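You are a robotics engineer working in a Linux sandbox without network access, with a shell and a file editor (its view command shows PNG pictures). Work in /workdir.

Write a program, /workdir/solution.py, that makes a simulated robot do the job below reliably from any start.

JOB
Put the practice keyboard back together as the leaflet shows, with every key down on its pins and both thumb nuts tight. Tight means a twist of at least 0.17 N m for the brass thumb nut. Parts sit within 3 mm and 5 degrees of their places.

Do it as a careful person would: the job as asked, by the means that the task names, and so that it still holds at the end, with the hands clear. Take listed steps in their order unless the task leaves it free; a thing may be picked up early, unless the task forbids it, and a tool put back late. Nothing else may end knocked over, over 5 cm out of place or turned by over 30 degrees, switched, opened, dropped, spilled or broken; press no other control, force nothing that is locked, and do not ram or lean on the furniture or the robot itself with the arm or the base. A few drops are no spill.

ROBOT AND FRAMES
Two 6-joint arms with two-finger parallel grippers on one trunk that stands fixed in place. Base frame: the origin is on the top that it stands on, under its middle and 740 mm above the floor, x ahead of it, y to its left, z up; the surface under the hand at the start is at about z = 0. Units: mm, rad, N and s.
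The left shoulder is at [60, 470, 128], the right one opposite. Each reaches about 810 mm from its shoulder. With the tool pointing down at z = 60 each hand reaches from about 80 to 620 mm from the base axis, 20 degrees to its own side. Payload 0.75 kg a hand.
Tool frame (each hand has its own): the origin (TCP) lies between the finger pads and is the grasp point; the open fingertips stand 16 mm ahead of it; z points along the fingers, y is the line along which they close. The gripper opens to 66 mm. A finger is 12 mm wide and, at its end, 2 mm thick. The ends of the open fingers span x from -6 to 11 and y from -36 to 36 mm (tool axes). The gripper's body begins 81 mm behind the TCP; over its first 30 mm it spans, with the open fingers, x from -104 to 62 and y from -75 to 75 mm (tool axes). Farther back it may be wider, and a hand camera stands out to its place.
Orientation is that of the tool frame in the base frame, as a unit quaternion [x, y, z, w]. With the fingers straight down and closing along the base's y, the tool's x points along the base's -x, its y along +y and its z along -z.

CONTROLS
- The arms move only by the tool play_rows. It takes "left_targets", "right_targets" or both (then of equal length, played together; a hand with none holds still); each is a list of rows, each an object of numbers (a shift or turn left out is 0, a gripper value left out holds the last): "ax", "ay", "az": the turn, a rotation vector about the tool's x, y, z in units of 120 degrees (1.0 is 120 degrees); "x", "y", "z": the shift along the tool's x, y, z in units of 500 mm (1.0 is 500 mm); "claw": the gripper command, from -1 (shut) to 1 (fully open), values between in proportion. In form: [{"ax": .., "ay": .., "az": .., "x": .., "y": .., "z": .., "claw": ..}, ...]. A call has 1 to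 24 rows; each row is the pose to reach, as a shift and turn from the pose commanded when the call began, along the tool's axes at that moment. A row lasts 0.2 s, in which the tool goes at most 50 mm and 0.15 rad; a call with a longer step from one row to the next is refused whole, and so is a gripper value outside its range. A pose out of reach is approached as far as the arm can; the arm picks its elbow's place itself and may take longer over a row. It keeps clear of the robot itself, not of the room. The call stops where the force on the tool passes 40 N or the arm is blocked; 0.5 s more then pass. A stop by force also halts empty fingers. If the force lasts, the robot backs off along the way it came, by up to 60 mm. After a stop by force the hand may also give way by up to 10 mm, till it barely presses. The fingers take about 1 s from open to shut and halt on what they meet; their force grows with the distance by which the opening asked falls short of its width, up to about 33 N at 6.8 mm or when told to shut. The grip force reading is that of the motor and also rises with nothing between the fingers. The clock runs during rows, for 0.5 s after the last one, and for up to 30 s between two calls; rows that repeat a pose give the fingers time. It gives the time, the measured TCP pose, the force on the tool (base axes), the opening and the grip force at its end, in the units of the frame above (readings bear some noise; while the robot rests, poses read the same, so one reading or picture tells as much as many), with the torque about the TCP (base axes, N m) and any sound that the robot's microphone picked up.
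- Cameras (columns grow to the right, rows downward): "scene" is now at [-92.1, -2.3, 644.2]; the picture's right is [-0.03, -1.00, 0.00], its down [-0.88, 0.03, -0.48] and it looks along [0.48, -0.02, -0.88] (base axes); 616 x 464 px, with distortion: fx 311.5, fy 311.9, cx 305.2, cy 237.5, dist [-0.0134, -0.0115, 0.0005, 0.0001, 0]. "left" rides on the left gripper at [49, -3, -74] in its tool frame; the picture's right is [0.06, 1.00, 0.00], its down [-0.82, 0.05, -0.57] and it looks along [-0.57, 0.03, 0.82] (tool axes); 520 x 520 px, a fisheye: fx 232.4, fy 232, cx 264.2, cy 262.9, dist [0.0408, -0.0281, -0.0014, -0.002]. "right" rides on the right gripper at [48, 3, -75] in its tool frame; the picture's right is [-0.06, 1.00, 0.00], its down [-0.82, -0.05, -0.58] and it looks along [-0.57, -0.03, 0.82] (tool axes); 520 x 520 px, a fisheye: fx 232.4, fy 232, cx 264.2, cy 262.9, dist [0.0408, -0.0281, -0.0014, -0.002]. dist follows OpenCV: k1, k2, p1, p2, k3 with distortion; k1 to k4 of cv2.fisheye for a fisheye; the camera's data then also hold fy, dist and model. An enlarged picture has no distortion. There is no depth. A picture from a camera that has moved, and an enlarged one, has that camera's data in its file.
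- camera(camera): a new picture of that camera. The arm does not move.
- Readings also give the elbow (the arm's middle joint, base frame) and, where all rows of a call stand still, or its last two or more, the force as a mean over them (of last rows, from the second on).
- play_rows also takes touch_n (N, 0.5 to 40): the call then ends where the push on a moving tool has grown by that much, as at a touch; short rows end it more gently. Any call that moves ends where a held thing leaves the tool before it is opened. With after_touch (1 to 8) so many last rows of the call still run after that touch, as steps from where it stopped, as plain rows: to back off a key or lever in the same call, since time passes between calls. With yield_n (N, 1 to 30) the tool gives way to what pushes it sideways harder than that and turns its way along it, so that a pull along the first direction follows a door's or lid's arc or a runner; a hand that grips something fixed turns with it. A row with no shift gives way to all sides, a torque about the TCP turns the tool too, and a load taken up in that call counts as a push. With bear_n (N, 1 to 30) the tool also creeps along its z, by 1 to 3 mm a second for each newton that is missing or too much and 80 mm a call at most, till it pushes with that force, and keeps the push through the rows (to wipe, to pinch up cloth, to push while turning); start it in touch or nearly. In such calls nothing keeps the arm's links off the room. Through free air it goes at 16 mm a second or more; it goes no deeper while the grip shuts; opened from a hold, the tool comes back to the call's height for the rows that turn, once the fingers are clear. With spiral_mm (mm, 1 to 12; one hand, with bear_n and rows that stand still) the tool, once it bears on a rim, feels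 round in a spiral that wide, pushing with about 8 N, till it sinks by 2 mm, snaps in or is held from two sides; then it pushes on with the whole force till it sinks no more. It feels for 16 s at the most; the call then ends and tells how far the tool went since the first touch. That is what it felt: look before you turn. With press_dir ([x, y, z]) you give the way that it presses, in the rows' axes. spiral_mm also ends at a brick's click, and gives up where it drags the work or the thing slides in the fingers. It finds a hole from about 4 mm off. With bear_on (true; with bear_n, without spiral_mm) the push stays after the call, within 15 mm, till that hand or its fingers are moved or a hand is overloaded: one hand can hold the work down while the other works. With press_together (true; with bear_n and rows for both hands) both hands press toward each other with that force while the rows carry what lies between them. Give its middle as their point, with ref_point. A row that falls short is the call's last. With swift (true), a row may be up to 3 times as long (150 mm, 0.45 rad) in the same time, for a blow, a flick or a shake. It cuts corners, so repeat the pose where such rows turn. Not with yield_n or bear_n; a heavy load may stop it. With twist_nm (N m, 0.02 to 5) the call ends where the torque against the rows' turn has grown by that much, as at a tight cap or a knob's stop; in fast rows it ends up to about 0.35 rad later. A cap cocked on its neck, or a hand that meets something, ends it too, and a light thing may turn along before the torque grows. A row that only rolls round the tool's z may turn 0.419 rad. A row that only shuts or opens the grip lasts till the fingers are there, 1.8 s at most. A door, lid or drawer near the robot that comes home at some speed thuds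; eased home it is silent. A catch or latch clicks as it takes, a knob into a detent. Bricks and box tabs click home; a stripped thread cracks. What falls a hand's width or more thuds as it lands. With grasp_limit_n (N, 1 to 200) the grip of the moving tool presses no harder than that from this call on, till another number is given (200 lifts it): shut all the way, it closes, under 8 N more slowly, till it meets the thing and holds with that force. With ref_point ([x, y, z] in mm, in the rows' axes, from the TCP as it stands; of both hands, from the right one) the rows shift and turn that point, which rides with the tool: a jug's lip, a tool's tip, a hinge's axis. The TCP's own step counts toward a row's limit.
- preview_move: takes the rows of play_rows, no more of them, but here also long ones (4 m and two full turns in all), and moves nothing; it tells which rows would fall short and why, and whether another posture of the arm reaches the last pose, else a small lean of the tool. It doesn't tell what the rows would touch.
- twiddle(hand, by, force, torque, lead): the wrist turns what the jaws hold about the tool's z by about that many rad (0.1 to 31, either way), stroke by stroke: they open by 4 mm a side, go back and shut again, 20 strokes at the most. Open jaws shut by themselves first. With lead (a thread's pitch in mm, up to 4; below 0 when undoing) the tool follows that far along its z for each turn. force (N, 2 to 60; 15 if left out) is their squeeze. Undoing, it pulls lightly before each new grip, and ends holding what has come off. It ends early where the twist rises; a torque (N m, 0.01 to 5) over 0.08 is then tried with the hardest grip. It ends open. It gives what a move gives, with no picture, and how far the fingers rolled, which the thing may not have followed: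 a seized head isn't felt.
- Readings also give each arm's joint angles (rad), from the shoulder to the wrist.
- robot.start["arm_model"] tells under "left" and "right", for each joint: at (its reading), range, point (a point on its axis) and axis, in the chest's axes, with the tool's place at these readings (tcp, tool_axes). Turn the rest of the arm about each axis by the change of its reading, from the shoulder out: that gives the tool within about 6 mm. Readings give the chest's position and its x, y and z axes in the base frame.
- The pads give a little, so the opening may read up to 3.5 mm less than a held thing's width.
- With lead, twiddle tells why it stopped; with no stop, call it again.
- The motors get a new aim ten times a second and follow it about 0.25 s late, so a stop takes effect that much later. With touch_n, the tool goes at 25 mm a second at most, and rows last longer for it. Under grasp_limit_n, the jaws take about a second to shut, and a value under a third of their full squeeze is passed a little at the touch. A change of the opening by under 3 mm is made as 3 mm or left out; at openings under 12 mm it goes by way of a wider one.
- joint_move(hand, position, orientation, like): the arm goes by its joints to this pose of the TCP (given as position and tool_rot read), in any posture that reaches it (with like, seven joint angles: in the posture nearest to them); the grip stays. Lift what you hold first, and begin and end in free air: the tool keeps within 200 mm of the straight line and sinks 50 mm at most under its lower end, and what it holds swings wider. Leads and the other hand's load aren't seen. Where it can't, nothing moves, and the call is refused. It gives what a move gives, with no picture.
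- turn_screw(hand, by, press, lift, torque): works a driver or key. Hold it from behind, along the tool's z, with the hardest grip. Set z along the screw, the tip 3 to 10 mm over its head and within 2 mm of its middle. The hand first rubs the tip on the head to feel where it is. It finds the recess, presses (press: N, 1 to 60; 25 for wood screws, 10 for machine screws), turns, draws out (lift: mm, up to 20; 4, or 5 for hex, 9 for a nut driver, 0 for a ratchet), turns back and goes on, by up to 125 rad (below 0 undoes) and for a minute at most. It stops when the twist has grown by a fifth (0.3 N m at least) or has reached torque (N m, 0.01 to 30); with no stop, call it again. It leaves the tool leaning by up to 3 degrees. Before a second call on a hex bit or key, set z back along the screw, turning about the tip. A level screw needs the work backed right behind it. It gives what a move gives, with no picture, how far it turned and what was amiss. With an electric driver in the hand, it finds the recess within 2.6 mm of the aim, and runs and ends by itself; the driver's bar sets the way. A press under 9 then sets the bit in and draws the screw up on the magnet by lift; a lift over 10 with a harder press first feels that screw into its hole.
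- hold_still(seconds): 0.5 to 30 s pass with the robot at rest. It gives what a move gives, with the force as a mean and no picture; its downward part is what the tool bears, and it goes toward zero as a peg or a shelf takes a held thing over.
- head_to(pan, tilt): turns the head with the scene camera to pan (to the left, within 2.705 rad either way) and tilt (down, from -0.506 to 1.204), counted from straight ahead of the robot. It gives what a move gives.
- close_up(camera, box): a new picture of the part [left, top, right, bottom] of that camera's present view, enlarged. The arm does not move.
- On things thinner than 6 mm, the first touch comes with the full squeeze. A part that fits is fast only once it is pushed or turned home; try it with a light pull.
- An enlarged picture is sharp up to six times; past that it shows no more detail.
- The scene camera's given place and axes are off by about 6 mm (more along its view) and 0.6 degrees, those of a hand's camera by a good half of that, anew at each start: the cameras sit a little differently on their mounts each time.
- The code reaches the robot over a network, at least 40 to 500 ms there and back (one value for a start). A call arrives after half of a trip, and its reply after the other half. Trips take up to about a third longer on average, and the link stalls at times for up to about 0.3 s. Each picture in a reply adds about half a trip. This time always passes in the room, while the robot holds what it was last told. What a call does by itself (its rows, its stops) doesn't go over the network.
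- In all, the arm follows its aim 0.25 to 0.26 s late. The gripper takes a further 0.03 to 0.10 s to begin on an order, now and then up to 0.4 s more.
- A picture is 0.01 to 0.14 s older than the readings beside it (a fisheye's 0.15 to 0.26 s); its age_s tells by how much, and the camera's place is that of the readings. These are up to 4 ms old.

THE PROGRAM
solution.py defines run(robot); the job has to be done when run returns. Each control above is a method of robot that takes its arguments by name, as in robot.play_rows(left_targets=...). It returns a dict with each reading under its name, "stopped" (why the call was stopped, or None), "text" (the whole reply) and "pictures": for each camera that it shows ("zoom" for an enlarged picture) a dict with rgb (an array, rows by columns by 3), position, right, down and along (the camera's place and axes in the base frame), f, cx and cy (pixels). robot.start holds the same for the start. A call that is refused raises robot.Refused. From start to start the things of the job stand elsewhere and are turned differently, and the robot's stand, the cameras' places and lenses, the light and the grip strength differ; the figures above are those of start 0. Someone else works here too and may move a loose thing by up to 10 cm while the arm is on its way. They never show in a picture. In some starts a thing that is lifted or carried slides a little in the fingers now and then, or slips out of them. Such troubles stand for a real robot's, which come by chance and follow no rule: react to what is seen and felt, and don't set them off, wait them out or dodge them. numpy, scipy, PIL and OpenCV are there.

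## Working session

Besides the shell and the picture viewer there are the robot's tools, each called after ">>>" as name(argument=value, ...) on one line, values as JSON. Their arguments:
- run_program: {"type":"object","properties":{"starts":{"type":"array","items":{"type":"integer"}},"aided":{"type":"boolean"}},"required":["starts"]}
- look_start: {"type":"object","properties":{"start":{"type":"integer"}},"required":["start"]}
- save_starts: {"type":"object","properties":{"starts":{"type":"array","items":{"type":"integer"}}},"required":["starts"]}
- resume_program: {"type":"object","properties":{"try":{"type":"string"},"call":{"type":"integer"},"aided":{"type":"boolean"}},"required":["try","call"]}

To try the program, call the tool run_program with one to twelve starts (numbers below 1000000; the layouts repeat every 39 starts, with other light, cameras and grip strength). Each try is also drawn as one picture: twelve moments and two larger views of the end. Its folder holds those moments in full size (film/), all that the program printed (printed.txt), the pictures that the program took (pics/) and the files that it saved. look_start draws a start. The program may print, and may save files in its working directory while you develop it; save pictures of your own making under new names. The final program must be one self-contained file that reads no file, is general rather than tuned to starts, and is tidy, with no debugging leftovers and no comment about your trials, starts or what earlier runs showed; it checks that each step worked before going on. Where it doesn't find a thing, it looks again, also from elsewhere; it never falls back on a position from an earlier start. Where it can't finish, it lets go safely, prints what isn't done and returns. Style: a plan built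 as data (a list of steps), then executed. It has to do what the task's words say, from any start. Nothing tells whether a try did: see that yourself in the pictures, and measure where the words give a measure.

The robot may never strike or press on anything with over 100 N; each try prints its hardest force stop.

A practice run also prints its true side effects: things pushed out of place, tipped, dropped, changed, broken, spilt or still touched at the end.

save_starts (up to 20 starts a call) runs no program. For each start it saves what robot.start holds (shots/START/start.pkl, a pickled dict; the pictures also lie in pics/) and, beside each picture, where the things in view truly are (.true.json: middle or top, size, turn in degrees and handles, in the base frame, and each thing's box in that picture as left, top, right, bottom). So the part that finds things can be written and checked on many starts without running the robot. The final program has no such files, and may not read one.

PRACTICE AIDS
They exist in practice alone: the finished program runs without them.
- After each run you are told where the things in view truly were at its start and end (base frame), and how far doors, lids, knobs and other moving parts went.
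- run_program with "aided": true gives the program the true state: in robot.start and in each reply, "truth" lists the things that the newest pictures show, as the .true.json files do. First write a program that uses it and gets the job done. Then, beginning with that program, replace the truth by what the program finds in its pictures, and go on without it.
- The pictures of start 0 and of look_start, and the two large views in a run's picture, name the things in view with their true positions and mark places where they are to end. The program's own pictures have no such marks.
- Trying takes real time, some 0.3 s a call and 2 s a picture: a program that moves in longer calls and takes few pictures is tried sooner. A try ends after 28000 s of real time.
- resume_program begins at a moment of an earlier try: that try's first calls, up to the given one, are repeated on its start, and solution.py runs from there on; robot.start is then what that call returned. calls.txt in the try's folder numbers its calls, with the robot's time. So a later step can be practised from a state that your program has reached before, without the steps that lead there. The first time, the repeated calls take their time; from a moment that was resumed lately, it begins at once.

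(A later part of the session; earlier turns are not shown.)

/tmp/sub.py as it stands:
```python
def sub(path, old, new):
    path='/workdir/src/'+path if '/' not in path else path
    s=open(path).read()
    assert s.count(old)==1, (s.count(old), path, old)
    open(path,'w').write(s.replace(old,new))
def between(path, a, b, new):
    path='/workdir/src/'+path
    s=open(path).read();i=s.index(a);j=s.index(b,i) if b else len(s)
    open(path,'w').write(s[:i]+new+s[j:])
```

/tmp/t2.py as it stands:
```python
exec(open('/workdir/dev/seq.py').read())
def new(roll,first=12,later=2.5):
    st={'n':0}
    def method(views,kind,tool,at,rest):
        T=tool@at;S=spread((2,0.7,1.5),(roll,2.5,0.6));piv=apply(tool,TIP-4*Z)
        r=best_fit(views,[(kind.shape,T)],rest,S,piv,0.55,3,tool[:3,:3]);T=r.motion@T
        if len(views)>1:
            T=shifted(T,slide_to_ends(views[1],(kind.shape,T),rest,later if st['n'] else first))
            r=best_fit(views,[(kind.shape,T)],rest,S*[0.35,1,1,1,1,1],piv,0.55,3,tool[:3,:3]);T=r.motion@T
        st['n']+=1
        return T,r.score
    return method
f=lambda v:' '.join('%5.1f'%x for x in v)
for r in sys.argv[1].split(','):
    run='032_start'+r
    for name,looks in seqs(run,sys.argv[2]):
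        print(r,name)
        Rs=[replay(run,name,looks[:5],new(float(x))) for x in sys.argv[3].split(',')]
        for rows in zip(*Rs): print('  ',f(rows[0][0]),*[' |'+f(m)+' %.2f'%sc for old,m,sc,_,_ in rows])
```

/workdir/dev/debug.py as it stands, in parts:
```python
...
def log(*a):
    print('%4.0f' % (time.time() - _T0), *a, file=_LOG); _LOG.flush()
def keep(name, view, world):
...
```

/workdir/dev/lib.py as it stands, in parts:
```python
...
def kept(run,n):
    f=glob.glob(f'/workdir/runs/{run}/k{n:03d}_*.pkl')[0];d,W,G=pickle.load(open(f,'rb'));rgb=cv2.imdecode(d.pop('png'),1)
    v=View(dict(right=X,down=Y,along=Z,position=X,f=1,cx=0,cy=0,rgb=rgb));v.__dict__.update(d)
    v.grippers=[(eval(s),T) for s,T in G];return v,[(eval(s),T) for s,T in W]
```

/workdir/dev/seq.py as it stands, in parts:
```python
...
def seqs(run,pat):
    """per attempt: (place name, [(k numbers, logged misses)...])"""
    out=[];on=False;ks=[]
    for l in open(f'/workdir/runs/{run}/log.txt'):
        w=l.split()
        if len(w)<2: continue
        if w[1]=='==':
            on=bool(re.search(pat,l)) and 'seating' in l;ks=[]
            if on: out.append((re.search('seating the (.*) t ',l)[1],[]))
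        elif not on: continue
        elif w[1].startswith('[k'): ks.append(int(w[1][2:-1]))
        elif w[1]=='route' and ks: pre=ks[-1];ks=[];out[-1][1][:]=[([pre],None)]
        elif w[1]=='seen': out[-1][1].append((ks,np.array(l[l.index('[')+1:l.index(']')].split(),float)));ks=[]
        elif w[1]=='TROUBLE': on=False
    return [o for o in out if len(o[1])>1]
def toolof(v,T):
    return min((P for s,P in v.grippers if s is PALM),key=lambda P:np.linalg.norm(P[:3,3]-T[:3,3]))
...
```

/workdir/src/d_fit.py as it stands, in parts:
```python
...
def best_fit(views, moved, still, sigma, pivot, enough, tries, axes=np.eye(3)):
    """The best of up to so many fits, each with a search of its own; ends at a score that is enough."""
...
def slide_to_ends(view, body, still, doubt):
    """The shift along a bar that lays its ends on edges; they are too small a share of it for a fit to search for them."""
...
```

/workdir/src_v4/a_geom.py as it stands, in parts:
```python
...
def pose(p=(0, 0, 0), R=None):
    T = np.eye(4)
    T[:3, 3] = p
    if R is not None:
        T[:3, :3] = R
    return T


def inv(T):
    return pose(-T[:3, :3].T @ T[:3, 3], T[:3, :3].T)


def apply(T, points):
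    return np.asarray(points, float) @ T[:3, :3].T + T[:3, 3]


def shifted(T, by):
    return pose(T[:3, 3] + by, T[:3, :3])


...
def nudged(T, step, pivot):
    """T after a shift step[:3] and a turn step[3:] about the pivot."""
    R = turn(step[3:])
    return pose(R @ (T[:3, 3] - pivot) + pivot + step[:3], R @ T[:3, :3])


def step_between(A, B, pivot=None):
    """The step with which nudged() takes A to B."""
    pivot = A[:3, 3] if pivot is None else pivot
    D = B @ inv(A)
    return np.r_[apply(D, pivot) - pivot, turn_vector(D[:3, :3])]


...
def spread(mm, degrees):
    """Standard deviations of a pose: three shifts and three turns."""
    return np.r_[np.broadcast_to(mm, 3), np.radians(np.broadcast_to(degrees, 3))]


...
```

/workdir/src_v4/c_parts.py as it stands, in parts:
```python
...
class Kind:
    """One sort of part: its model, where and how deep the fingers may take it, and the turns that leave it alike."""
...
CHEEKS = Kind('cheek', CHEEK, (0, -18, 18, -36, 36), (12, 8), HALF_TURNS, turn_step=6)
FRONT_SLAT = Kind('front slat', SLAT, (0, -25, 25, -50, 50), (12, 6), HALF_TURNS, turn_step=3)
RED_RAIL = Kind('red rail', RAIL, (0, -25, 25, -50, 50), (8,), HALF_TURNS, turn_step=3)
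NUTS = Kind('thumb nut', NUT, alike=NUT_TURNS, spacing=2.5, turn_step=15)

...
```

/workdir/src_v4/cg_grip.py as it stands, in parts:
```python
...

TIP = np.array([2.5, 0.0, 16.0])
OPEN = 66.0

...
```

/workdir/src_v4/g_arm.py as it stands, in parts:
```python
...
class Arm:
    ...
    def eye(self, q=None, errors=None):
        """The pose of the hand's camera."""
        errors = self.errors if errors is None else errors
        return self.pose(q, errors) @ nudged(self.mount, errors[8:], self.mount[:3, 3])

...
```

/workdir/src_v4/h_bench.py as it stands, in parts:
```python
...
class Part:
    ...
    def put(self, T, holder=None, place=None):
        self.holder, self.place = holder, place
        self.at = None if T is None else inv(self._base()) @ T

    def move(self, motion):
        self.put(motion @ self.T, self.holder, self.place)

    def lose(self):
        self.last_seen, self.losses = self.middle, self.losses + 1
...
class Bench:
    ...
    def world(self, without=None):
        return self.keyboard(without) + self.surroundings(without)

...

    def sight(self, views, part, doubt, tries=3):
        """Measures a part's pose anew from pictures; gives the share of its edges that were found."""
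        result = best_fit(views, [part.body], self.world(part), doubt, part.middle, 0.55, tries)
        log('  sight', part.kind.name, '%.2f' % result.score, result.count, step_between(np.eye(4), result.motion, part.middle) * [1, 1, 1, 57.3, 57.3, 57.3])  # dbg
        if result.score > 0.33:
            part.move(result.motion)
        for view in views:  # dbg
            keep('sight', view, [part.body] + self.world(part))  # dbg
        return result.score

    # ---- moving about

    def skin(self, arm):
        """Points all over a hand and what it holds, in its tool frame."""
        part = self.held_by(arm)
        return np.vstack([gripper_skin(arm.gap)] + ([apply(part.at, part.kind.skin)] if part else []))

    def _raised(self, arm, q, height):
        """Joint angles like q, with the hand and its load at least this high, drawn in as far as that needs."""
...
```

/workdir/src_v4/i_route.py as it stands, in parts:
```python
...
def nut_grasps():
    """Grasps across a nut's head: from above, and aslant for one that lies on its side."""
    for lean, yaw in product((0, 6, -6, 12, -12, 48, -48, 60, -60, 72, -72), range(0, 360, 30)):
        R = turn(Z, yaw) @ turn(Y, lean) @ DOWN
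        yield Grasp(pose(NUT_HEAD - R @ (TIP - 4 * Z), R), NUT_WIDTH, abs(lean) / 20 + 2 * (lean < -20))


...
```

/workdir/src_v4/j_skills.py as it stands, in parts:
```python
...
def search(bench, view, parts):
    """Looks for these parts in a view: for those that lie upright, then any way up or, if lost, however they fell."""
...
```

```bash
cd /workdir; python /tmp/t2.py 124,126,128,131,141,149,153 cheek 2,5 | cut -c1-130
```

```text
124 left cheek
     0.9   1.4  40.1   0.9   1.3  39.5  |  1.5   1.5  39.9   1.5   1.6  39.4 0.55  |  1.5   1.5  39.9   1.5   1.5  39.4 0.55
     0.6  -1.1  36.7   0.6  -2.5  36.6  |  0.8  -0.6  36.6   0.8  -0.8  36.6 0.58  |  0.8  -0.6  36.6   0.8  -0.8  36.6 0.58
     2.2  -0.9  21.0   2.2  -0.5  21.1  |  2.1  -0.8  21.0   2.1  -0.4  21.1 0.66  |  2.1  -0.8  21.0   2.1  -0.4  21.1 0.66
     1.6  -0.7   9.2   1.6  -0.4   9.0  |  1.5  -0.6   9.1   1.5  -0.3   8.9 0.64  |  1.5  -0.7   9.2   1.5  -0.3   8.9 0.64
124 right cheek
     1.9   4.9  67.1   1.9   4.1  67.1  |  3.3   4.3  65.4   3.3   3.7  65.7 0.70  |  3.3   4.3  65.4   3.3   3.7  65.7 0.70
     0.2   4.7  42.5   0.2   4.6  42.6  |  2.0   0.6  40.6   2.0   0.5  41.2 0.67  |  2.0   0.6  40.6   2.0   0.5  41.2 0.67
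     0.8   2.2  30.7   0.8   2.3  30.4  |  1.1  -3.4  30.4   1.1  -3.5  30.5 0.86  |  1.1  -3.4  30.4   1.1  -3.5  30.5 0.86
     0.7   2.2  31.0   0.7   2.5  30.5  |  0.9  -3.2  30.9   0.9  -3.2  30.7 0.76  |  0.9  -3.2  30.9   0.9  -3.2  30.7 0.76
124 right cheek
    -2.5   3.6  64.4  -2.5   4.0  62.7  | -0.8   2.6  63.3  -0.8   3.3  62.9 0.65  | -0.7   2.5  63.2  -0.7   3.3  62.8 0.65
     1.4  -1.2  42.0   1.4  -1.2  43.5  |  2.4  -2.1  41.1   2.4  -1.8  43.0 0.66  |  2.3  -2.0  41.1   2.3  -1.8  43.1 0.66
    -0.4   0.1  24.2  -0.4   0.0  24.4  | -0.0  -0.9  23.8  -0.0  -0.7  24.1 0.72  |  0.4  -1.1  23.4   0.4  -0.9  23.9 0.70
     0.3  -0.1  10.5   0.3  -0.1  10.6  |  0.4  -0.2  10.3   0.4  -0.0  10.4 0.88  |  0.4  -0.1  10.3   0.4   0.1  10.4 0.88
126 left cheek
     4.6  -6.8  62.4   4.6  -7.0  63.1  |  5.4  -2.5  61.6   5.4  -2.8  61.7 0.65  |  5.3  -2.5  61.7   5.3  -2.8  61.7 0.65
     0.1   1.0  42.1   0.1   1.7  41.0  |  0.4   4.4  41.8   0.4   4.9  41.2 0.76  |  0.4   4.5  41.9   0.4   5.0  41.3 0.76
    -0.1  -2.2  30.3  -0.1  -2.5  29.9  | -1.2   2.8  32.3  -1.2   2.6  31.0 0.67  | -1.2   2.8  32.2  -1.2   2.7  31.0 0.67
    -0.2  -2.4  30.6  -0.2  -2.2  29.9  |  0.4   2.7  31.6   0.4   2.3  32.2 0.76  |  0.4   2.7  31.6   0.3   2.4  32.2 0.77
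126 left cheek
     1.3  -2.9  64.5   1.3  -3.5  64.2  |  2.1  -2.2  63.6   2.1  -3.0  63.6 0.65  |  2.1  -2.2  63.6   2.1  -3.0  63.6 0.65
     0.5   0.5  40.1   0.5   0.4  40.4  |  1.4   1.5  39.2   1.4   1.1  39.9 0.69  |  1.4   1.5  39.2   1.4   1.1  39.9 0.69
    -0.9  -0.3  23.8  -0.9  -0.3  24.1  | -0.3   1.1  23.2  -0.3   0.9  23.9 0.71  | -0.3  -0.8  23.2  -0.3  -1.0  24.0 0.71
    -1.1  -0.6  10.5  -1.1  -0.5  10.2  | -1.4  -0.3  10.9  -1.4  -0.4  10.5 0.79  | -1.4  -0.4  10.9  -1.4  -0.6  10.5 0.79
126 right cheek
     3.3   1.9  65.2   3.3   1.2  64.7  |  3.7   1.0  65.0   3.7   0.5  64.7 0.72  |  3.7   1.0  65.0   3.7   0.5  64.7 0.72
    -0.6   3.6  41.1  -0.6   3.4  41.4  | -0.3   0.4  40.8  -0.3   0.4  41.0 0.70  | -0.3   0.4  40.7  -0.3   0.5  41.0 0.69
    -0.9   1.7  22.3  -0.9   1.8  21.7  | -0.6  -0.4  22.5  -0.6  -0.4  22.0 0.77  | -0.6  -0.2  22.4  -0.6  -0.1  21.9 0.78
     0.2   1.4  10.1   0.2   1.6  10.4  |  0.6  -1.0  10.2   0.6  -0.6  10.6 0.78  |  0.6  -1.0  10.2   0.6  -0.6  10.6 0.78
128 left cheek
     4.7  -7.8  61.6   4.7  -6.3  62.0  |  5.2  -4.4  61.1   5.2  -3.1  62.1 0.75  |  5.2  -4.4  61.1   5.2  -3.1  62.1 0.75
    -1.0  -4.1  42.4  -1.0  -4.0  41.9  | -0.9   3.1  42.0  -0.9   2.8  42.0 0.75  | -0.9   3.1  42.0  -0.9   2.8  42.0 0.75
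     0.9  -0.9  31.0   0.9  -1.6  31.5  |  0.6   5.8  31.6   0.6   5.3  31.3 0.73  |  0.6   5.7  31.6   0.6   5.1  31.3 0.72
     0.8  -1.1  31.0   0.8  -1.6  31.5  |  0.5   5.1  31.5   0.5   4.8  31.3 0.72  |  0.5   5.1  31.4   0.5   4.8  31.3 0.72
128 left cheek
     4.4  -7.9  57.5   4.2  -6.4  63.3  |  4.3  -8.6  57.9   4.0  -7.2  63.5 0.78  |  4.2  -8.7  57.9   4.0  -7.3  63.6 0.78
    -1.3  -3.4  40.9  -1.4  -4.2  41.2  | -1.4  -1.9  41.3  -1.5  -2.5  41.9 0.67  | -1.4  -4.0  41.5  -1.4  -4.6  42.5 0.69
    -0.3  -1.3  25.7  -0.3  -1.1  25.9  | -0.1  -0.5  25.7  -0.1  -0.3  25.9 0.71  | -0.2  -0.7  25.8  -0.2  -0.5  26.0 0.72
    -0.0  -1.1  10.8  -0.0  -1.3  10.9  |  0.0  -0.7  10.8   0.0  -1.1  10.8 0.73  |  0.0  -0.7  10.8   0.0  -1.2  10.8 0.73
128 right cheek
     1.5   6.0  60.4   1.5   5.9  60.1  |  2.0   6.0  60.0   2.0   6.2  59.8 0.72  |  2.0   6.0  60.0   2.0   6.2  59.8 0.72
    -1.5   3.0  39.6  -1.5   3.0  39.3  | -1.2  -0.5  39.4  -1.2  -0.6  39.3 0.79  | -1.2  -0.5  39.4  -1.2  -0.6  39.4 0.79
    -0.2   2.6  22.9  -0.2   2.6  23.9  | -0.0  -0.5  22.6  -0.0  -0.5  23.8 0.80  | -0.0  -0.5  22.6  -0.0  -0.5  23.8 0.80
     0.7   2.1  12.1   0.7   2.5  11.4  |  0.9  -0.5  11.9   0.9  -0.0  11.4 0.79  |  0.9  -0.5  11.9   0.9  -0.0  11.4 0.79
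131 left cheek
    -9.6   1.2  56.6  -9.6   2.8  55.8  | -9.3   1.5  56.4  -9.4   3.1  55.8 0.64  | -9.3   1.5  56.4  -9.4   3.1  55.8 0.65
    -2.6   2.5  37.8  -2.6   2.6  37.0  | -2.3   2.6  37.5  -2.3   2.8  36.8 0.66  | -2.3   2.6  37.5  -2.3   2.7  36.8 0.66
     0.9  -1.2  14.6   0.9  -0.8  14.8  |  1.3  -1.0  14.3   1.3  -0.6  14.8 0.70  |  1.3  -1.0  14.3   1.3  -0.6  14.8 0.70
     0.9  -0.6   6.5   0.9  -0.6   6.8  |  1.3  -0.5   6.2   1.3  -0.4   6.7 0.76  |  1.3  -0.5   6.2   1.3  -0.4   6.7 0.76
131 right cheek
     5.1   4.4  64.8   5.1   3.2  64.8  |  6.3   3.6  63.8   6.3   2.6  64.4 0.63  |  5.8   3.6  64.0   5.8   2.6  64.2 0.69
    -1.3   2.8  39.4  -1.3   2.7  39.3  | -1.0   0.3  39.2  -1.0   0.1  39.3 0.72  | -1.0   0.3  39.2  -1.0   0.1  39.3 0.72
    -1.0   1.8  23.7  -1.0   1.6  22.5  | -0.3  -0.2  23.3  -0.4  -0.4  22.2 0.67  | -0.2  -0.3  23.2  -0.2  -0.5  22.1 0.64
    -0.7   1.5   7.2  -0.7   1.4   7.1  | -0.5   0.9   7.3  -0.5   0.8   7.4 0.85  | -0.4   1.3   7.2  -0.4   1.2   7.2 0.85
141 left cheek
     1.3   2.3  53.8   1.2   0.5  54.5  |  0.5   2.3  55.0   0.5   0.1  56.7 0.59  |  0.5   2.3  55.0   0.5   0.1  56.6 0.60
     0.1   0.9  28.9   0.1   1.8  28.8  | -0.9   1.3  29.5  -0.9   2.3  29.2 0.63  | -1.0   1.4  29.5  -1.0   2.3  29.2 0.64
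     1.4  -0.4  20.2   1.4  -0.6  20.2  |  0.3  -0.2  20.8   0.3  -0.3  20.5 0.65  |  0.3  -0.2  20.8   0.3  -0.3  20.5 0.65
     1.3  -0.8   7.5   1.3  -0.7   7.5  |  0.6  -0.8   7.9   0.6  -0.7   7.7 0.72  |  0.6  -0.9   7.9   0.6  -0.8   7.7 0.72
141 right cheek
     5.0   3.6  66.8   5.0   4.1  67.7  |  5.3   3.0  66.1   5.3   3.7  66.8 0.70  |  5.3   3.0  66.1   5.3   3.7  66.8 0.70
     1.8   4.1  42.4   1.8   4.2  42.5  |  2.6   1.2  41.6   2.6   1.4  42.1 0.74  |  2.6   1.2  41.6   2.6   1.4  42.1 0.74
     0.7   2.0  25.4   0.7   2.1  25.5  |  1.4  -0.2  24.8   1.4  -0.1  25.2 0.72  |  1.3   0.0  24.9   1.3   0.2  25.2 0.72
    -0.3   1.9  13.2  -0.3   2.0  12.2  |  0.6  -0.1  12.5   0.6   0.1  12.0 0.74  |  0.5   0.4  12.6   0.5   0.6  12.1 0.75
149 left cheek
     1.9  -3.5  57.7   1.9  -3.4  58.5  |  1.9  -3.6  57.7   1.9  -3.5  58.5 0.71  |  1.9  -3.6  57.7   1.9  -3.5  58.5 0.71
    -0.3  -0.2  43.9  -0.3   0.1  43.8  | -0.3   0.1  43.8  -0.3   0.3  43.7 0.74  | -0.3   0.2  43.8  -0.3   0.4  43.7 0.74
    -0.4  -0.5  24.7  -0.4  -0.4  24.6  | -0.3  -0.0  24.7  -0.3  -0.0  24.6 0.74  | -0.3   0.0  24.7  -0.3   0.0  24.6 0.74
    -0.1  -0.3   9.1  -0.1  -0.4   9.4  |  0.1   0.3   8.8   0.0   0.3   9.3 0.79  |  0.1   0.3   8.8   0.1   0.3   9.3 0.79
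149 right cheek
     0.3   4.9  60.9   0.3   4.9  59.6  |  1.2   3.8  60.0   1.2   4.3  59.2 0.66  |  0.5   4.0  60.5   0.5   4.4  59.4 0.68
    -0.2   0.5  42.4  -0.2   1.0  42.5  |  0.2  -0.6  42.1   0.2   0.2  42.6 0.73  |  0.2  -0.6  42.1   0.2   0.2  42.6 0.73
     0.8   0.7  25.0   0.8   0.7  25.4  |  0.9   0.5  24.9   0.9   0.5  25.5 0.76  |  0.9   0.6  24.9   0.9   0.6  25.5 0.76
    -0.5   0.6  10.1  -0.5   0.5  10.0  | -0.4   0.6   9.9  -0.4   0.6  10.0 0.91  | -0.4   0.6   9.9  -0.4   0.7  10.0 0.90
153 left cheek
     1.8  -0.3  62.9   1.7   0.8  60.8  |  3.6   1.5  61.3   3.6   2.1  59.8 0.76  |  3.5   1.5  61.3   3.5   2.1  59.8 0.76
     1.0   1.3  40.9   1.0   1.2  40.8  |  1.2   2.7  41.3   1.2   2.4  41.8 0.65  |  1.2   2.7  41.3   1.2   2.3  41.8 0.64
     0.1  -0.6  25.7   0.1  -0.5  26.6  | -0.2  -0.3  25.9  -0.2  -0.2  26.8 0.68  | -0.2  -0.5  26.0  -0.2  -0.4  26.8 0.68
    -1.9  -0.7  22.8  -1.9  -0.5  21.8  | -2.2  -0.6  23.0  -2.2  -0.5  21.9 0.66  | -2.2  -0.7  23.1  -2.2  -0.6  21.9 0.67
153 right cheek
    -1.1   1.0  59.8  -1.1   1.8  59.1  |  0.2   1.0  59.8   0.2   1.8  61.1 0.71  |  0.2   1.0  59.8   0.2   1.8  61.1 0.71
    -1.9  -0.9  38.2  -1.9  -0.8  37.7  | -1.8  -1.0  38.1  -1.8  -0.8  37.7 0.81  | -1.8  -1.0  38.1  -1.8  -0.8  37.7 0.81
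     0.1   0.0  24.7   0.1  -0.1  25.1  |  0.1  -0.1  24.6   0.1  -0.2  25.1 0.83  |  0.1  -0.1  24.6   0.1  -0.2  25.1 0.83
     1.1  -0.4   8.7   1.1  -0.1   9.4  |  1.2  -0.4   8.6   1.2  -0.1   9.3 0.86  |  1.2  -0.4   8.6   1.2  -0.1   9.3 0.86
```

```bash
cd /workdir; python /tmp/t2.py 124,126,128,131,135,141,149,153 rail 1,3 | cut -c1-130
```

```text
124 red rail
     0.8  -1.1  47.2   1.3  -1.3  58.3  |  0.8  -1.5  47.1   1.2  -1.8  58.3 0.70  |  0.8  -1.5  47.1   1.2  -1.8  58.3 0.69
     0.3   0.6  33.5  -0.8   0.6  34.2  |  0.3   0.6  33.5  -0.8   0.6  34.2 0.72  |  0.2   0.6  33.5  -0.9   0.6  34.2 0.72
     0.5  -0.6  21.2   0.5  -0.6  21.2  |  0.5  -0.6  21.2   0.5  -0.6  21.3 0.78  |  0.3  -0.6  21.0   0.0  -0.6  21.3 0.80
     0.1   0.8   1.1  -0.1   0.8   0.3  |  0.1   0.8   1.1  -0.1   0.8   0.3 0.79  |  0.1   0.8   1.1  -0.1   0.8   0.2 0.79
126 red rail
    -0.7  -2.3  45.4   1.2  -2.4  50.4  | -0.7  -2.6  45.2   1.2  -2.7  50.3 0.65  | -0.5  -2.7  45.4   1.4  -2.7  50.3 0.64
    -1.2  -0.2  30.8  -0.2  -0.2  31.6  | -0.8  -0.2  31.3   0.4  -0.2  31.9 0.71  | -1.5  -0.2  30.8  -0.6  -0.2  31.7 0.79
    -0.4  -0.5  20.1  -0.2  -0.5  20.0  |  0.3  -0.6  20.7   0.7  -0.6  20.3 0.72  | -0.5  -0.5  20.1  -0.3  -0.5  20.0 0.76
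    -0.5  -0.0   1.5  -0.4  -0.0   0.6  |  0.1  -0.4   2.1   0.3  -0.4   0.9 0.69  | -0.5   0.1   1.5  -0.4   0.1   0.6 0.70
128 red rail
    -0.6  -1.5  53.1   0.1  -1.5  53.1  | -0.6  -1.5  53.1   0.1  -1.5  53.1 0.67  | -0.6  -1.5  53.0   0.0  -1.5  53.1 0.67
     1.4  -0.2  32.5   1.3  -0.2  32.3  |  1.4  -0.2  32.5   1.3  -0.2  32.3 0.66  |  1.4  -0.2  32.5   1.3  -0.2  32.3 0.66
    -1.2   0.8  22.1  -1.2   0.5  10.5  | -1.0   0.7  22.4  -0.9   0.4  10.6 0.72  | -0.7   0.7  22.7  -0.6   0.4  10.7 0.70
128 red rail
    -3.4  -3.0  53.8  -1.9  -3.0  55.5  | -3.4  -3.0  53.7  -2.0  -3.0  55.5 0.76  | -3.4  -3.0  53.7  -2.1  -3.0  55.5 0.76
    -0.1   0.3  30.9   0.5   0.3  30.5  | -0.1   0.3  30.9   0.5   0.3  30.5 0.76  | -0.1   0.3  30.9   0.5   0.3  30.5 0.76
    -1.5   0.9  19.8  -1.2   0.9  20.5  | -2.2   0.9  19.2  -1.9   0.9  19.9 0.66  | -1.3   0.9  20.0  -0.9   0.9  20.6 0.67
    -0.5  -1.0   2.6   0.8  -1.0   0.8  | -1.1  -1.0   2.2   0.1  -1.0   0.4 0.72  | -0.5  -1.0   2.6   0.8  -1.0   0.8 0.71
131 red rail
     0.4  -0.4  47.6   2.5  -0.5  55.0  |  0.4  -0.4  47.6   2.5  -0.6  54.9 0.70  |  0.6  -0.4  47.7   2.7  -0.5  55.0 0.69
    -0.2  -0.8  29.3  -0.9  -0.8  28.5  |  0.1  -0.8  29.5  -0.7  -0.8  28.6 0.71  | -0.5  -0.8  29.0  -1.3  -0.8  28.4 0.75
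    -0.6  -0.9  15.0  -0.5  -0.9  13.2  | -0.5  -0.9  15.0  -0.4  -0.9  13.3 0.71  | -0.5  -0.9  15.0  -0.4  -0.9  13.3 0.71
    -1.1  -1.0   1.7  -0.9  -1.0   1.3  | -1.0  -1.1   1.7  -0.8  -1.1   1.4 0.70  | -1.2  -1.0   1.7  -1.1  -1.0   1.3 0.72
135 red rail
    -3.4  -0.3  53.1  -3.5  -0.3  56.6  | -3.4  -0.4  53.1  -3.6  -0.5  56.6 0.72  | -3.3  -0.4  53.1  -3.5  -0.5  56.6 0.71
    -1.0  -0.6  31.7  -1.4  -0.6  31.0  | -0.9  -0.6  31.8  -1.3  -0.6  31.0 0.76  | -1.1  -0.6  31.6  -1.5  -0.6  30.9 0.76
     0.1   0.1  19.1   0.4   0.1  19.2  |  0.2   0.1  19.1   0.4   0.1  19.2 0.76  |  0.2   0.1  19.1   0.5   0.1  19.2 0.75
    -0.1  -0.3   1.7  -0.4  -0.3   0.9  | -0.0  -0.3   1.7  -0.4  -0.3   0.9 0.73  | -0.1  -0.3   1.7  -0.4  -0.3   0.9 0.74
141 red rail
    -0.9   0.8  62.4  -1.2   0.8  64.0  | -0.9   0.6  62.4  -1.2   0.6  64.1 0.78  | -0.9   0.6  62.4  -1.1   0.6  64.1 0.78
    -1.3  -0.2  39.8  -0.8  -0.2  42.0  | -1.2  -0.4  39.8  -0.8  -0.4  42.1 0.76  | -1.4  -0.4  39.6  -1.1  -0.4  42.1 0.76
    -0.5  -0.9  22.0  -0.9  -0.9  22.6  | -0.5  -0.9  22.0  -0.9  -0.9  22.7 0.79  | -0.4  -0.9  22.1  -0.7  -0.9  22.7 0.79
    -0.6  -1.0  21.7  -0.8  -1.0  21.0  | -0.6  -1.0  21.7  -0.8  -1.0  21.0 0.79  | -0.5  -1.0  21.8  -0.7  -1.0  21.0 0.79
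149 red rail
    -1.6  -2.2  52.6  -0.4  -2.2  49.8  | -1.6  -2.3  52.5  -0.4  -2.3  49.7 0.66  | -1.4  -2.3  52.6  -0.2  -2.3  49.8 0.66
     0.0  -1.7  32.1   0.4  -1.7  31.6  |  0.3  -1.7  32.3   0.7  -1.7  31.8 0.69  | -0.4  -1.7  31.8   0.0  -1.7  31.4 0.73
    -0.9   0.1  18.1  -1.3   0.1  17.9  | -0.9   0.2  18.1  -1.3   0.2  17.9 0.71  | -0.8   0.2  18.1  -1.2   0.2  17.9 0.71
     0.1   0.7   2.4   0.3   0.7   1.5  |  0.1   0.7   2.4   0.4   0.7   1.5 0.70  |  0.1   0.7   2.4   0.4   0.7   1.5 0.70
153 red rail
     0.7  -0.7  37.5   2.3  -0.9  45.1  |  2.2  -9.1  35.6   1.7  -9.3  45.4 0.62  |  2.1  -9.1  35.6   1.6  -9.3  45.4 0.62
    -1.2  -0.8  33.0   0.6  -0.8  31.8  |  0.9  -9.5  30.7   0.6  -9.5  32.0 0.67  |  0.9  -9.5  30.7   0.6  -9.5  32.0 0.67
     3.4  -9.7  24.8   1.2  -9.7  25.0  |  3.3  -9.7  24.7   1.0  -9.7  24.9 0.68  |  3.4  -9.7  24.7   1.1  -9.7  25.0 0.68
    -2.2  -2.2  24.9  -2.4  -2.2  25.6  | -2.4  -2.0  25.0  -1.6  -2.0  24.6 0.66  | -2.2  -2.8  25.0  -1.5  -2.8  24.7 0.66
153 red rail
     3.9   0.6  52.8   2.2   0.5  54.1  |  4.0   0.5  52.9   2.3   0.5  54.3 0.67  |  3.5   0.5  52.7   1.9   0.5  54.0 0.67
    -0.7  -1.2  32.4  -0.5  -1.2  32.3  | -0.6  -1.3  32.6  -0.2  -1.3  32.3 0.68  | -0.9  -1.3  32.6  -0.3  -1.3  32.0 0.69
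    -0.0   0.8  19.7   0.9   0.8  19.0  |  0.1   0.7  19.8   1.2   0.7  18.9 0.69  | -0.1   0.7  19.6   0.9   0.7  18.8 0.70
    -1.1  -0.5   0.9  -0.4  -0.5   0.5  | -1.0  -0.4   1.0  -0.3  -0.4   0.5 0.65  | -1.3  -0.4   0.9  -0.5  -0.4   0.4 0.66
```

```bash
cd /workdir; python - <<'P'
exec(open('/tmp/sub.py').read())
between('h_bench.py','    def sight(self, views','    # ---- moving about','''    def sight(self, views, part, doubt, tries=3, slide=0):
        """Measures a part's pose anew from pictures; gives the share of its edges that were found.

        For a held part, doubt counts along the tool's axes and about the pinch.  With slide, the last view is
        searched for the part's ends, about so many mm either way.
        """
        shape, T = part.body
        still, about = self.world(part), part.holder.pose() @ pose(PINCH) if part.holder else pose(part.middle)
        result = best_fit(views, [(shape, T)], still, doubt, about[:3, 3], 0.55, tries, about[:3, :3])
        if slide:
            T = shifted(result.motion @ T, slide_to_ends(views[-1], (shape, result.motion @ T), still, slide))
            result = best_fit(views, [(shape, T)], still, np.minimum(doubt, spread(1, 2.5)), about[:3, 3], 0.55, tries, about[:3, :3])
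        log('  sight', part.kind.name, '%.2f' % result.score, result.count, step_between(part.T, result.motion @ T, part.middle) * [1, 1, 1, 57.3, 57.3, 57.3])  # dbg
        if result.score > 0.33:
            part.put(result.motion @ T, part.holder, part.place)
        for view in views:  # dbg
            keep('sight', view, [part.body] + self.world(part))  # dbg
        return result.score

''')
sub('h_bench.py','''    def move(self, motion):
        self.put(motion @ self.T, self.holder, self.place)

''','')
sub('cg_grip.py','TIP = np.array([2.5, 0.0, 16.0])\n','TIP, PINCH = np.array([2.5, 0.0, 16.0]), np.array([2.5, 0.0, 12.0])\n')
sub('i_route.py','R @ (TIP - 4 * Z)','R @ PINCH')
sub('c_parts.py',"NUTS = Kind(","BARS = (CHEEKS, FRONT_SLAT, RED_RAIL)\nNUTS = Kind(")
P
grep -n "\.move(\|IN_HAND\|len(self.part.kind.alike)\|len(part.kind.alike)" src/*.py
cat > /tmp/t3.py <<'P'
exec(open('/workdir/dev/seq.py').read())
f=lambda v:' '.join('%5.1f'%x for x in v)
for r in '124,126,128,131,135,141,149,153'.split(','):
    run='032_start'+r;L=open(f'runs/{run}/log.txt').read().split('\n')
    for i,l in enumerate(L):
        w=l.split()
        if len(w)>3 and w[1]=='grip' and w[3]=='0':
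            j=next((j for j in range(i+1,min(i+8,len(L))) if L[j].split()[1:2]==['sight']),None)
            if j is None or not re.search('slat|rail|cheek',L[j]) or any('travel' in x and 'TROUBLE' in x for x in L[i:j]): continue
            k=int(L[j+1].split()[1][2:-1]);v,W=kept(run,k);sh,T=W[0]
            st=np.array(L[j][L[j].index('[')+1:L[j].index(']')].split(),float);sc=float(re.search(r' (\d\.\d\d) ',L[j])[1])
            if sc>0.33:
                mid=apply(T,sh.middle)-st[:3];T=inv(nudged(np.eye(4),st/[1,1,1,57.3,57.3,57.3],mid))@T
            tool=toolof(v,T);res=best_fit([v],[(sh,T)],W[1:],spread((2,0.7,1.5),(2.5,2.5,0.6)),apply(tool,PINCH),0.55,3,tool[:3,:3])
            s=step_between(inv(tool)@T,inv(tool)@res.motion@T,PINCH)*[1,1,1,57.3,57.3,57.3]
            print(r,k,L[j].split()[2],sc,'%.2f'%res.score,f(s))
P
python /tmp/t3.py
```

```text
src/i_route.py:102:    if len(part.kind.alike) == 1 and (grasp.tool[0, 3] > -15 or grasp.tool[0, 0] < 0):
src/j_skills.py:3:IN_HAND = spread(1.5, 1.5)
src/j_skills.py:161:    if bench.sight(views, part, IN_HAND) > 0.4:
src/jk_seat.py:40:        check_hold(self.bench, self.part, [view] + (self.bench.glance() if len(self.part.kind.alike) > 1 else []))
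124 145 cheek 0.54 0.49  -0.1   0.2  -1.3  -1.5   0.5  -0.2
124 158 cheek 0.92 0.94  -0.6   0.0  -1.3  -0.1  -0.8   0.1
124 161 cheek 0.63 0.80  -0.6   0.2  -0.3  -0.4   0.4  -0.2
124 174 front 0.67 0.86   0.0   0.0   0.1   0.1  -0.1   0.0
124 203 cheek 0.71 0.79  -0.0  -0.0   0.1   0.2  -0.2   0.1
124 216 front 0.73 0.79  -0.3  -0.2  -0.0  -0.0  -1.2   0.0
124 229 red 0.56 0.56   0.5  -0.5   0.7   0.1   0.5   0.1
126 144 cheek 0.83 0.91  -0.9   0.1   0.5   0.7  -0.8   0.2
126 173 cheek 0.9 0.91  -0.4  -0.0   0.3   0.0   0.0  -0.0
126 224 cheek 0.9 0.91  -0.3  -0.0   0.2   0.0   0.0   0.0
126 232 cheek 0.76 0.92   0.2   0.1  -0.8  -0.4  -0.6   0.1
126 245 cheek 0.78 0.85  -0.0   0.0  -0.6  -0.6  -0.5   0.0
126 258 front 0.81 0.89  -0.0   0.0   0.1  -0.1  -0.4   0.2
126 265 red 0.93 0.93   0.1  -0.0   0.0   0.0  -0.0  -0.0
126 305 red 0.59 0.62   0.2  -0.4   0.8  -0.6  -0.4   0.0
128 146 cheek 0.77 0.88   0.6  -0.0   0.5   0.3  -0.2  -0.0
128 159 cheek 0.89 0.90  -0.5  -0.0   0.2   0.0   0.1   0.0
128 199 cheek 0.8 0.83  -0.2   0.1  -2.4   0.0  -1.1  -0.0
128 214 front 0.69 0.80  -0.2  -0.1   0.0  -0.0  -0.1   0.2
128 221 red 0.96 0.96  -0.1  -0.1  -0.2   0.0   0.1   0.0
128 247 red 0.95 0.95  -0.0  -0.0  -0.1  -0.0   0.0  -0.0
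128 255 front 0.74 0.80  -0.4   0.1   0.9   0.2  -2.4  -0.0
128 268 red 0.68 0.71  -0.8  -0.0   2.3   0.7  -0.4   0.1
131 158 cheek 0.78 0.72  -0.1   0.1  -0.5   0.1  -0.1  -0.0
131 171 cheek 0.93 0.94   1.9   0.2   1.3   0.2  -0.2   0.2
131 174 cheek 0.77 0.88   0.9   0.1   0.7  -0.5   0.6  -0.1
131 187 front 0.35 0.43  -0.2   0.1  -0.1   0.0  -0.9  -0.0
131 195 red 0.9 0.90   0.4  -0.0   0.0  -0.0  -0.1  -0.0
131 235 front 0.37 0.50   0.0   0.1   0.7  -0.2  -0.6  -0.0
131 251 red 0.63 0.63   0.2   0.1   0.8  -0.2   0.2   0.1
135 143 cheek 0.84 0.91  -0.8   0.4  -0.9   0.5  -0.7   0.1
135 156 cheek 0.72 0.71  -0.3   0.3  -1.0   0.2  -1.0   0.0
135 169 front 0.64 0.72   0.0   0.0   1.0   0.2  -1.0   0.1
135 176 red 0.95 0.96   0.3   0.2   0.3   0.2  -0.1   0.0
135 204 front 0.91 0.94  -0.0   0.3   0.4   0.1  -1.3   0.1
135 219 red 0.74 0.74   0.7   0.6  -0.7  -0.3  -0.0   0.1
141 142 cheek 0.64 0.53   0.4   0.1   0.7  -0.9   0.2   0.4
141 155 cheek 0.8 0.82  -2.0   0.0  -2.5  -0.1   2.1  -0.6
141 158 cheek 0.7 0.84   2.0   0.0  -1.1  -0.0   1.3   0.0
141 171 front 0.63 0.67  -0.5  -0.1  -0.2   0.0  -2.0  -0.1
141 174 front 0.62 0.91  -0.1  -0.2  -0.7  -0.1   0.7  -0.2
141 177 front 0.4 0.73   0.1   0.4   0.6   0.3   0.5   0.4
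141 184 red 0.95 0.95   0.1  -0.0  -0.1   0.0  -0.0   0.0
141 206 red 0.95 0.95   0.0   0.0  -0.0   0.0  -0.0   0.0
141 212 front 0.9 0.95   0.1   0.2   0.6   0.1  -1.3   0.2
141 229 red 0.87 0.87  -0.4  -0.0   1.3  -0.5  -0.3   0.1
149 145 cheek 0.81 0.90   2.0   0.3  -1.7  -0.0   0.2   0.1
149 158 cheek 0.82 0.86   0.4  -0.0  -0.7  -0.1  -1.0  -0.3
149 171 front 0.87 0.94  -0.6  -0.0  -0.2  -0.0  -0.4  -0.1
149 184 red 0.61 0.61  -0.4   0.7   0.2   0.4  -0.7   0.2
153 147 cheek 0.71 0.86   0.3  -0.0  -0.4  -0.2  -0.3  -0.0
153 162 cheek 0.74 0.91  -0.9   0.1  -0.7   0.2  -0.9   0.0
153 175 front 0.54 0.65  -0.1   0.0   0.2   0.1  -0.7   0.1
153 192 red 0.36 0.36  -0.0   0.1  -0.2  -0.6   0.6  -0.2
```

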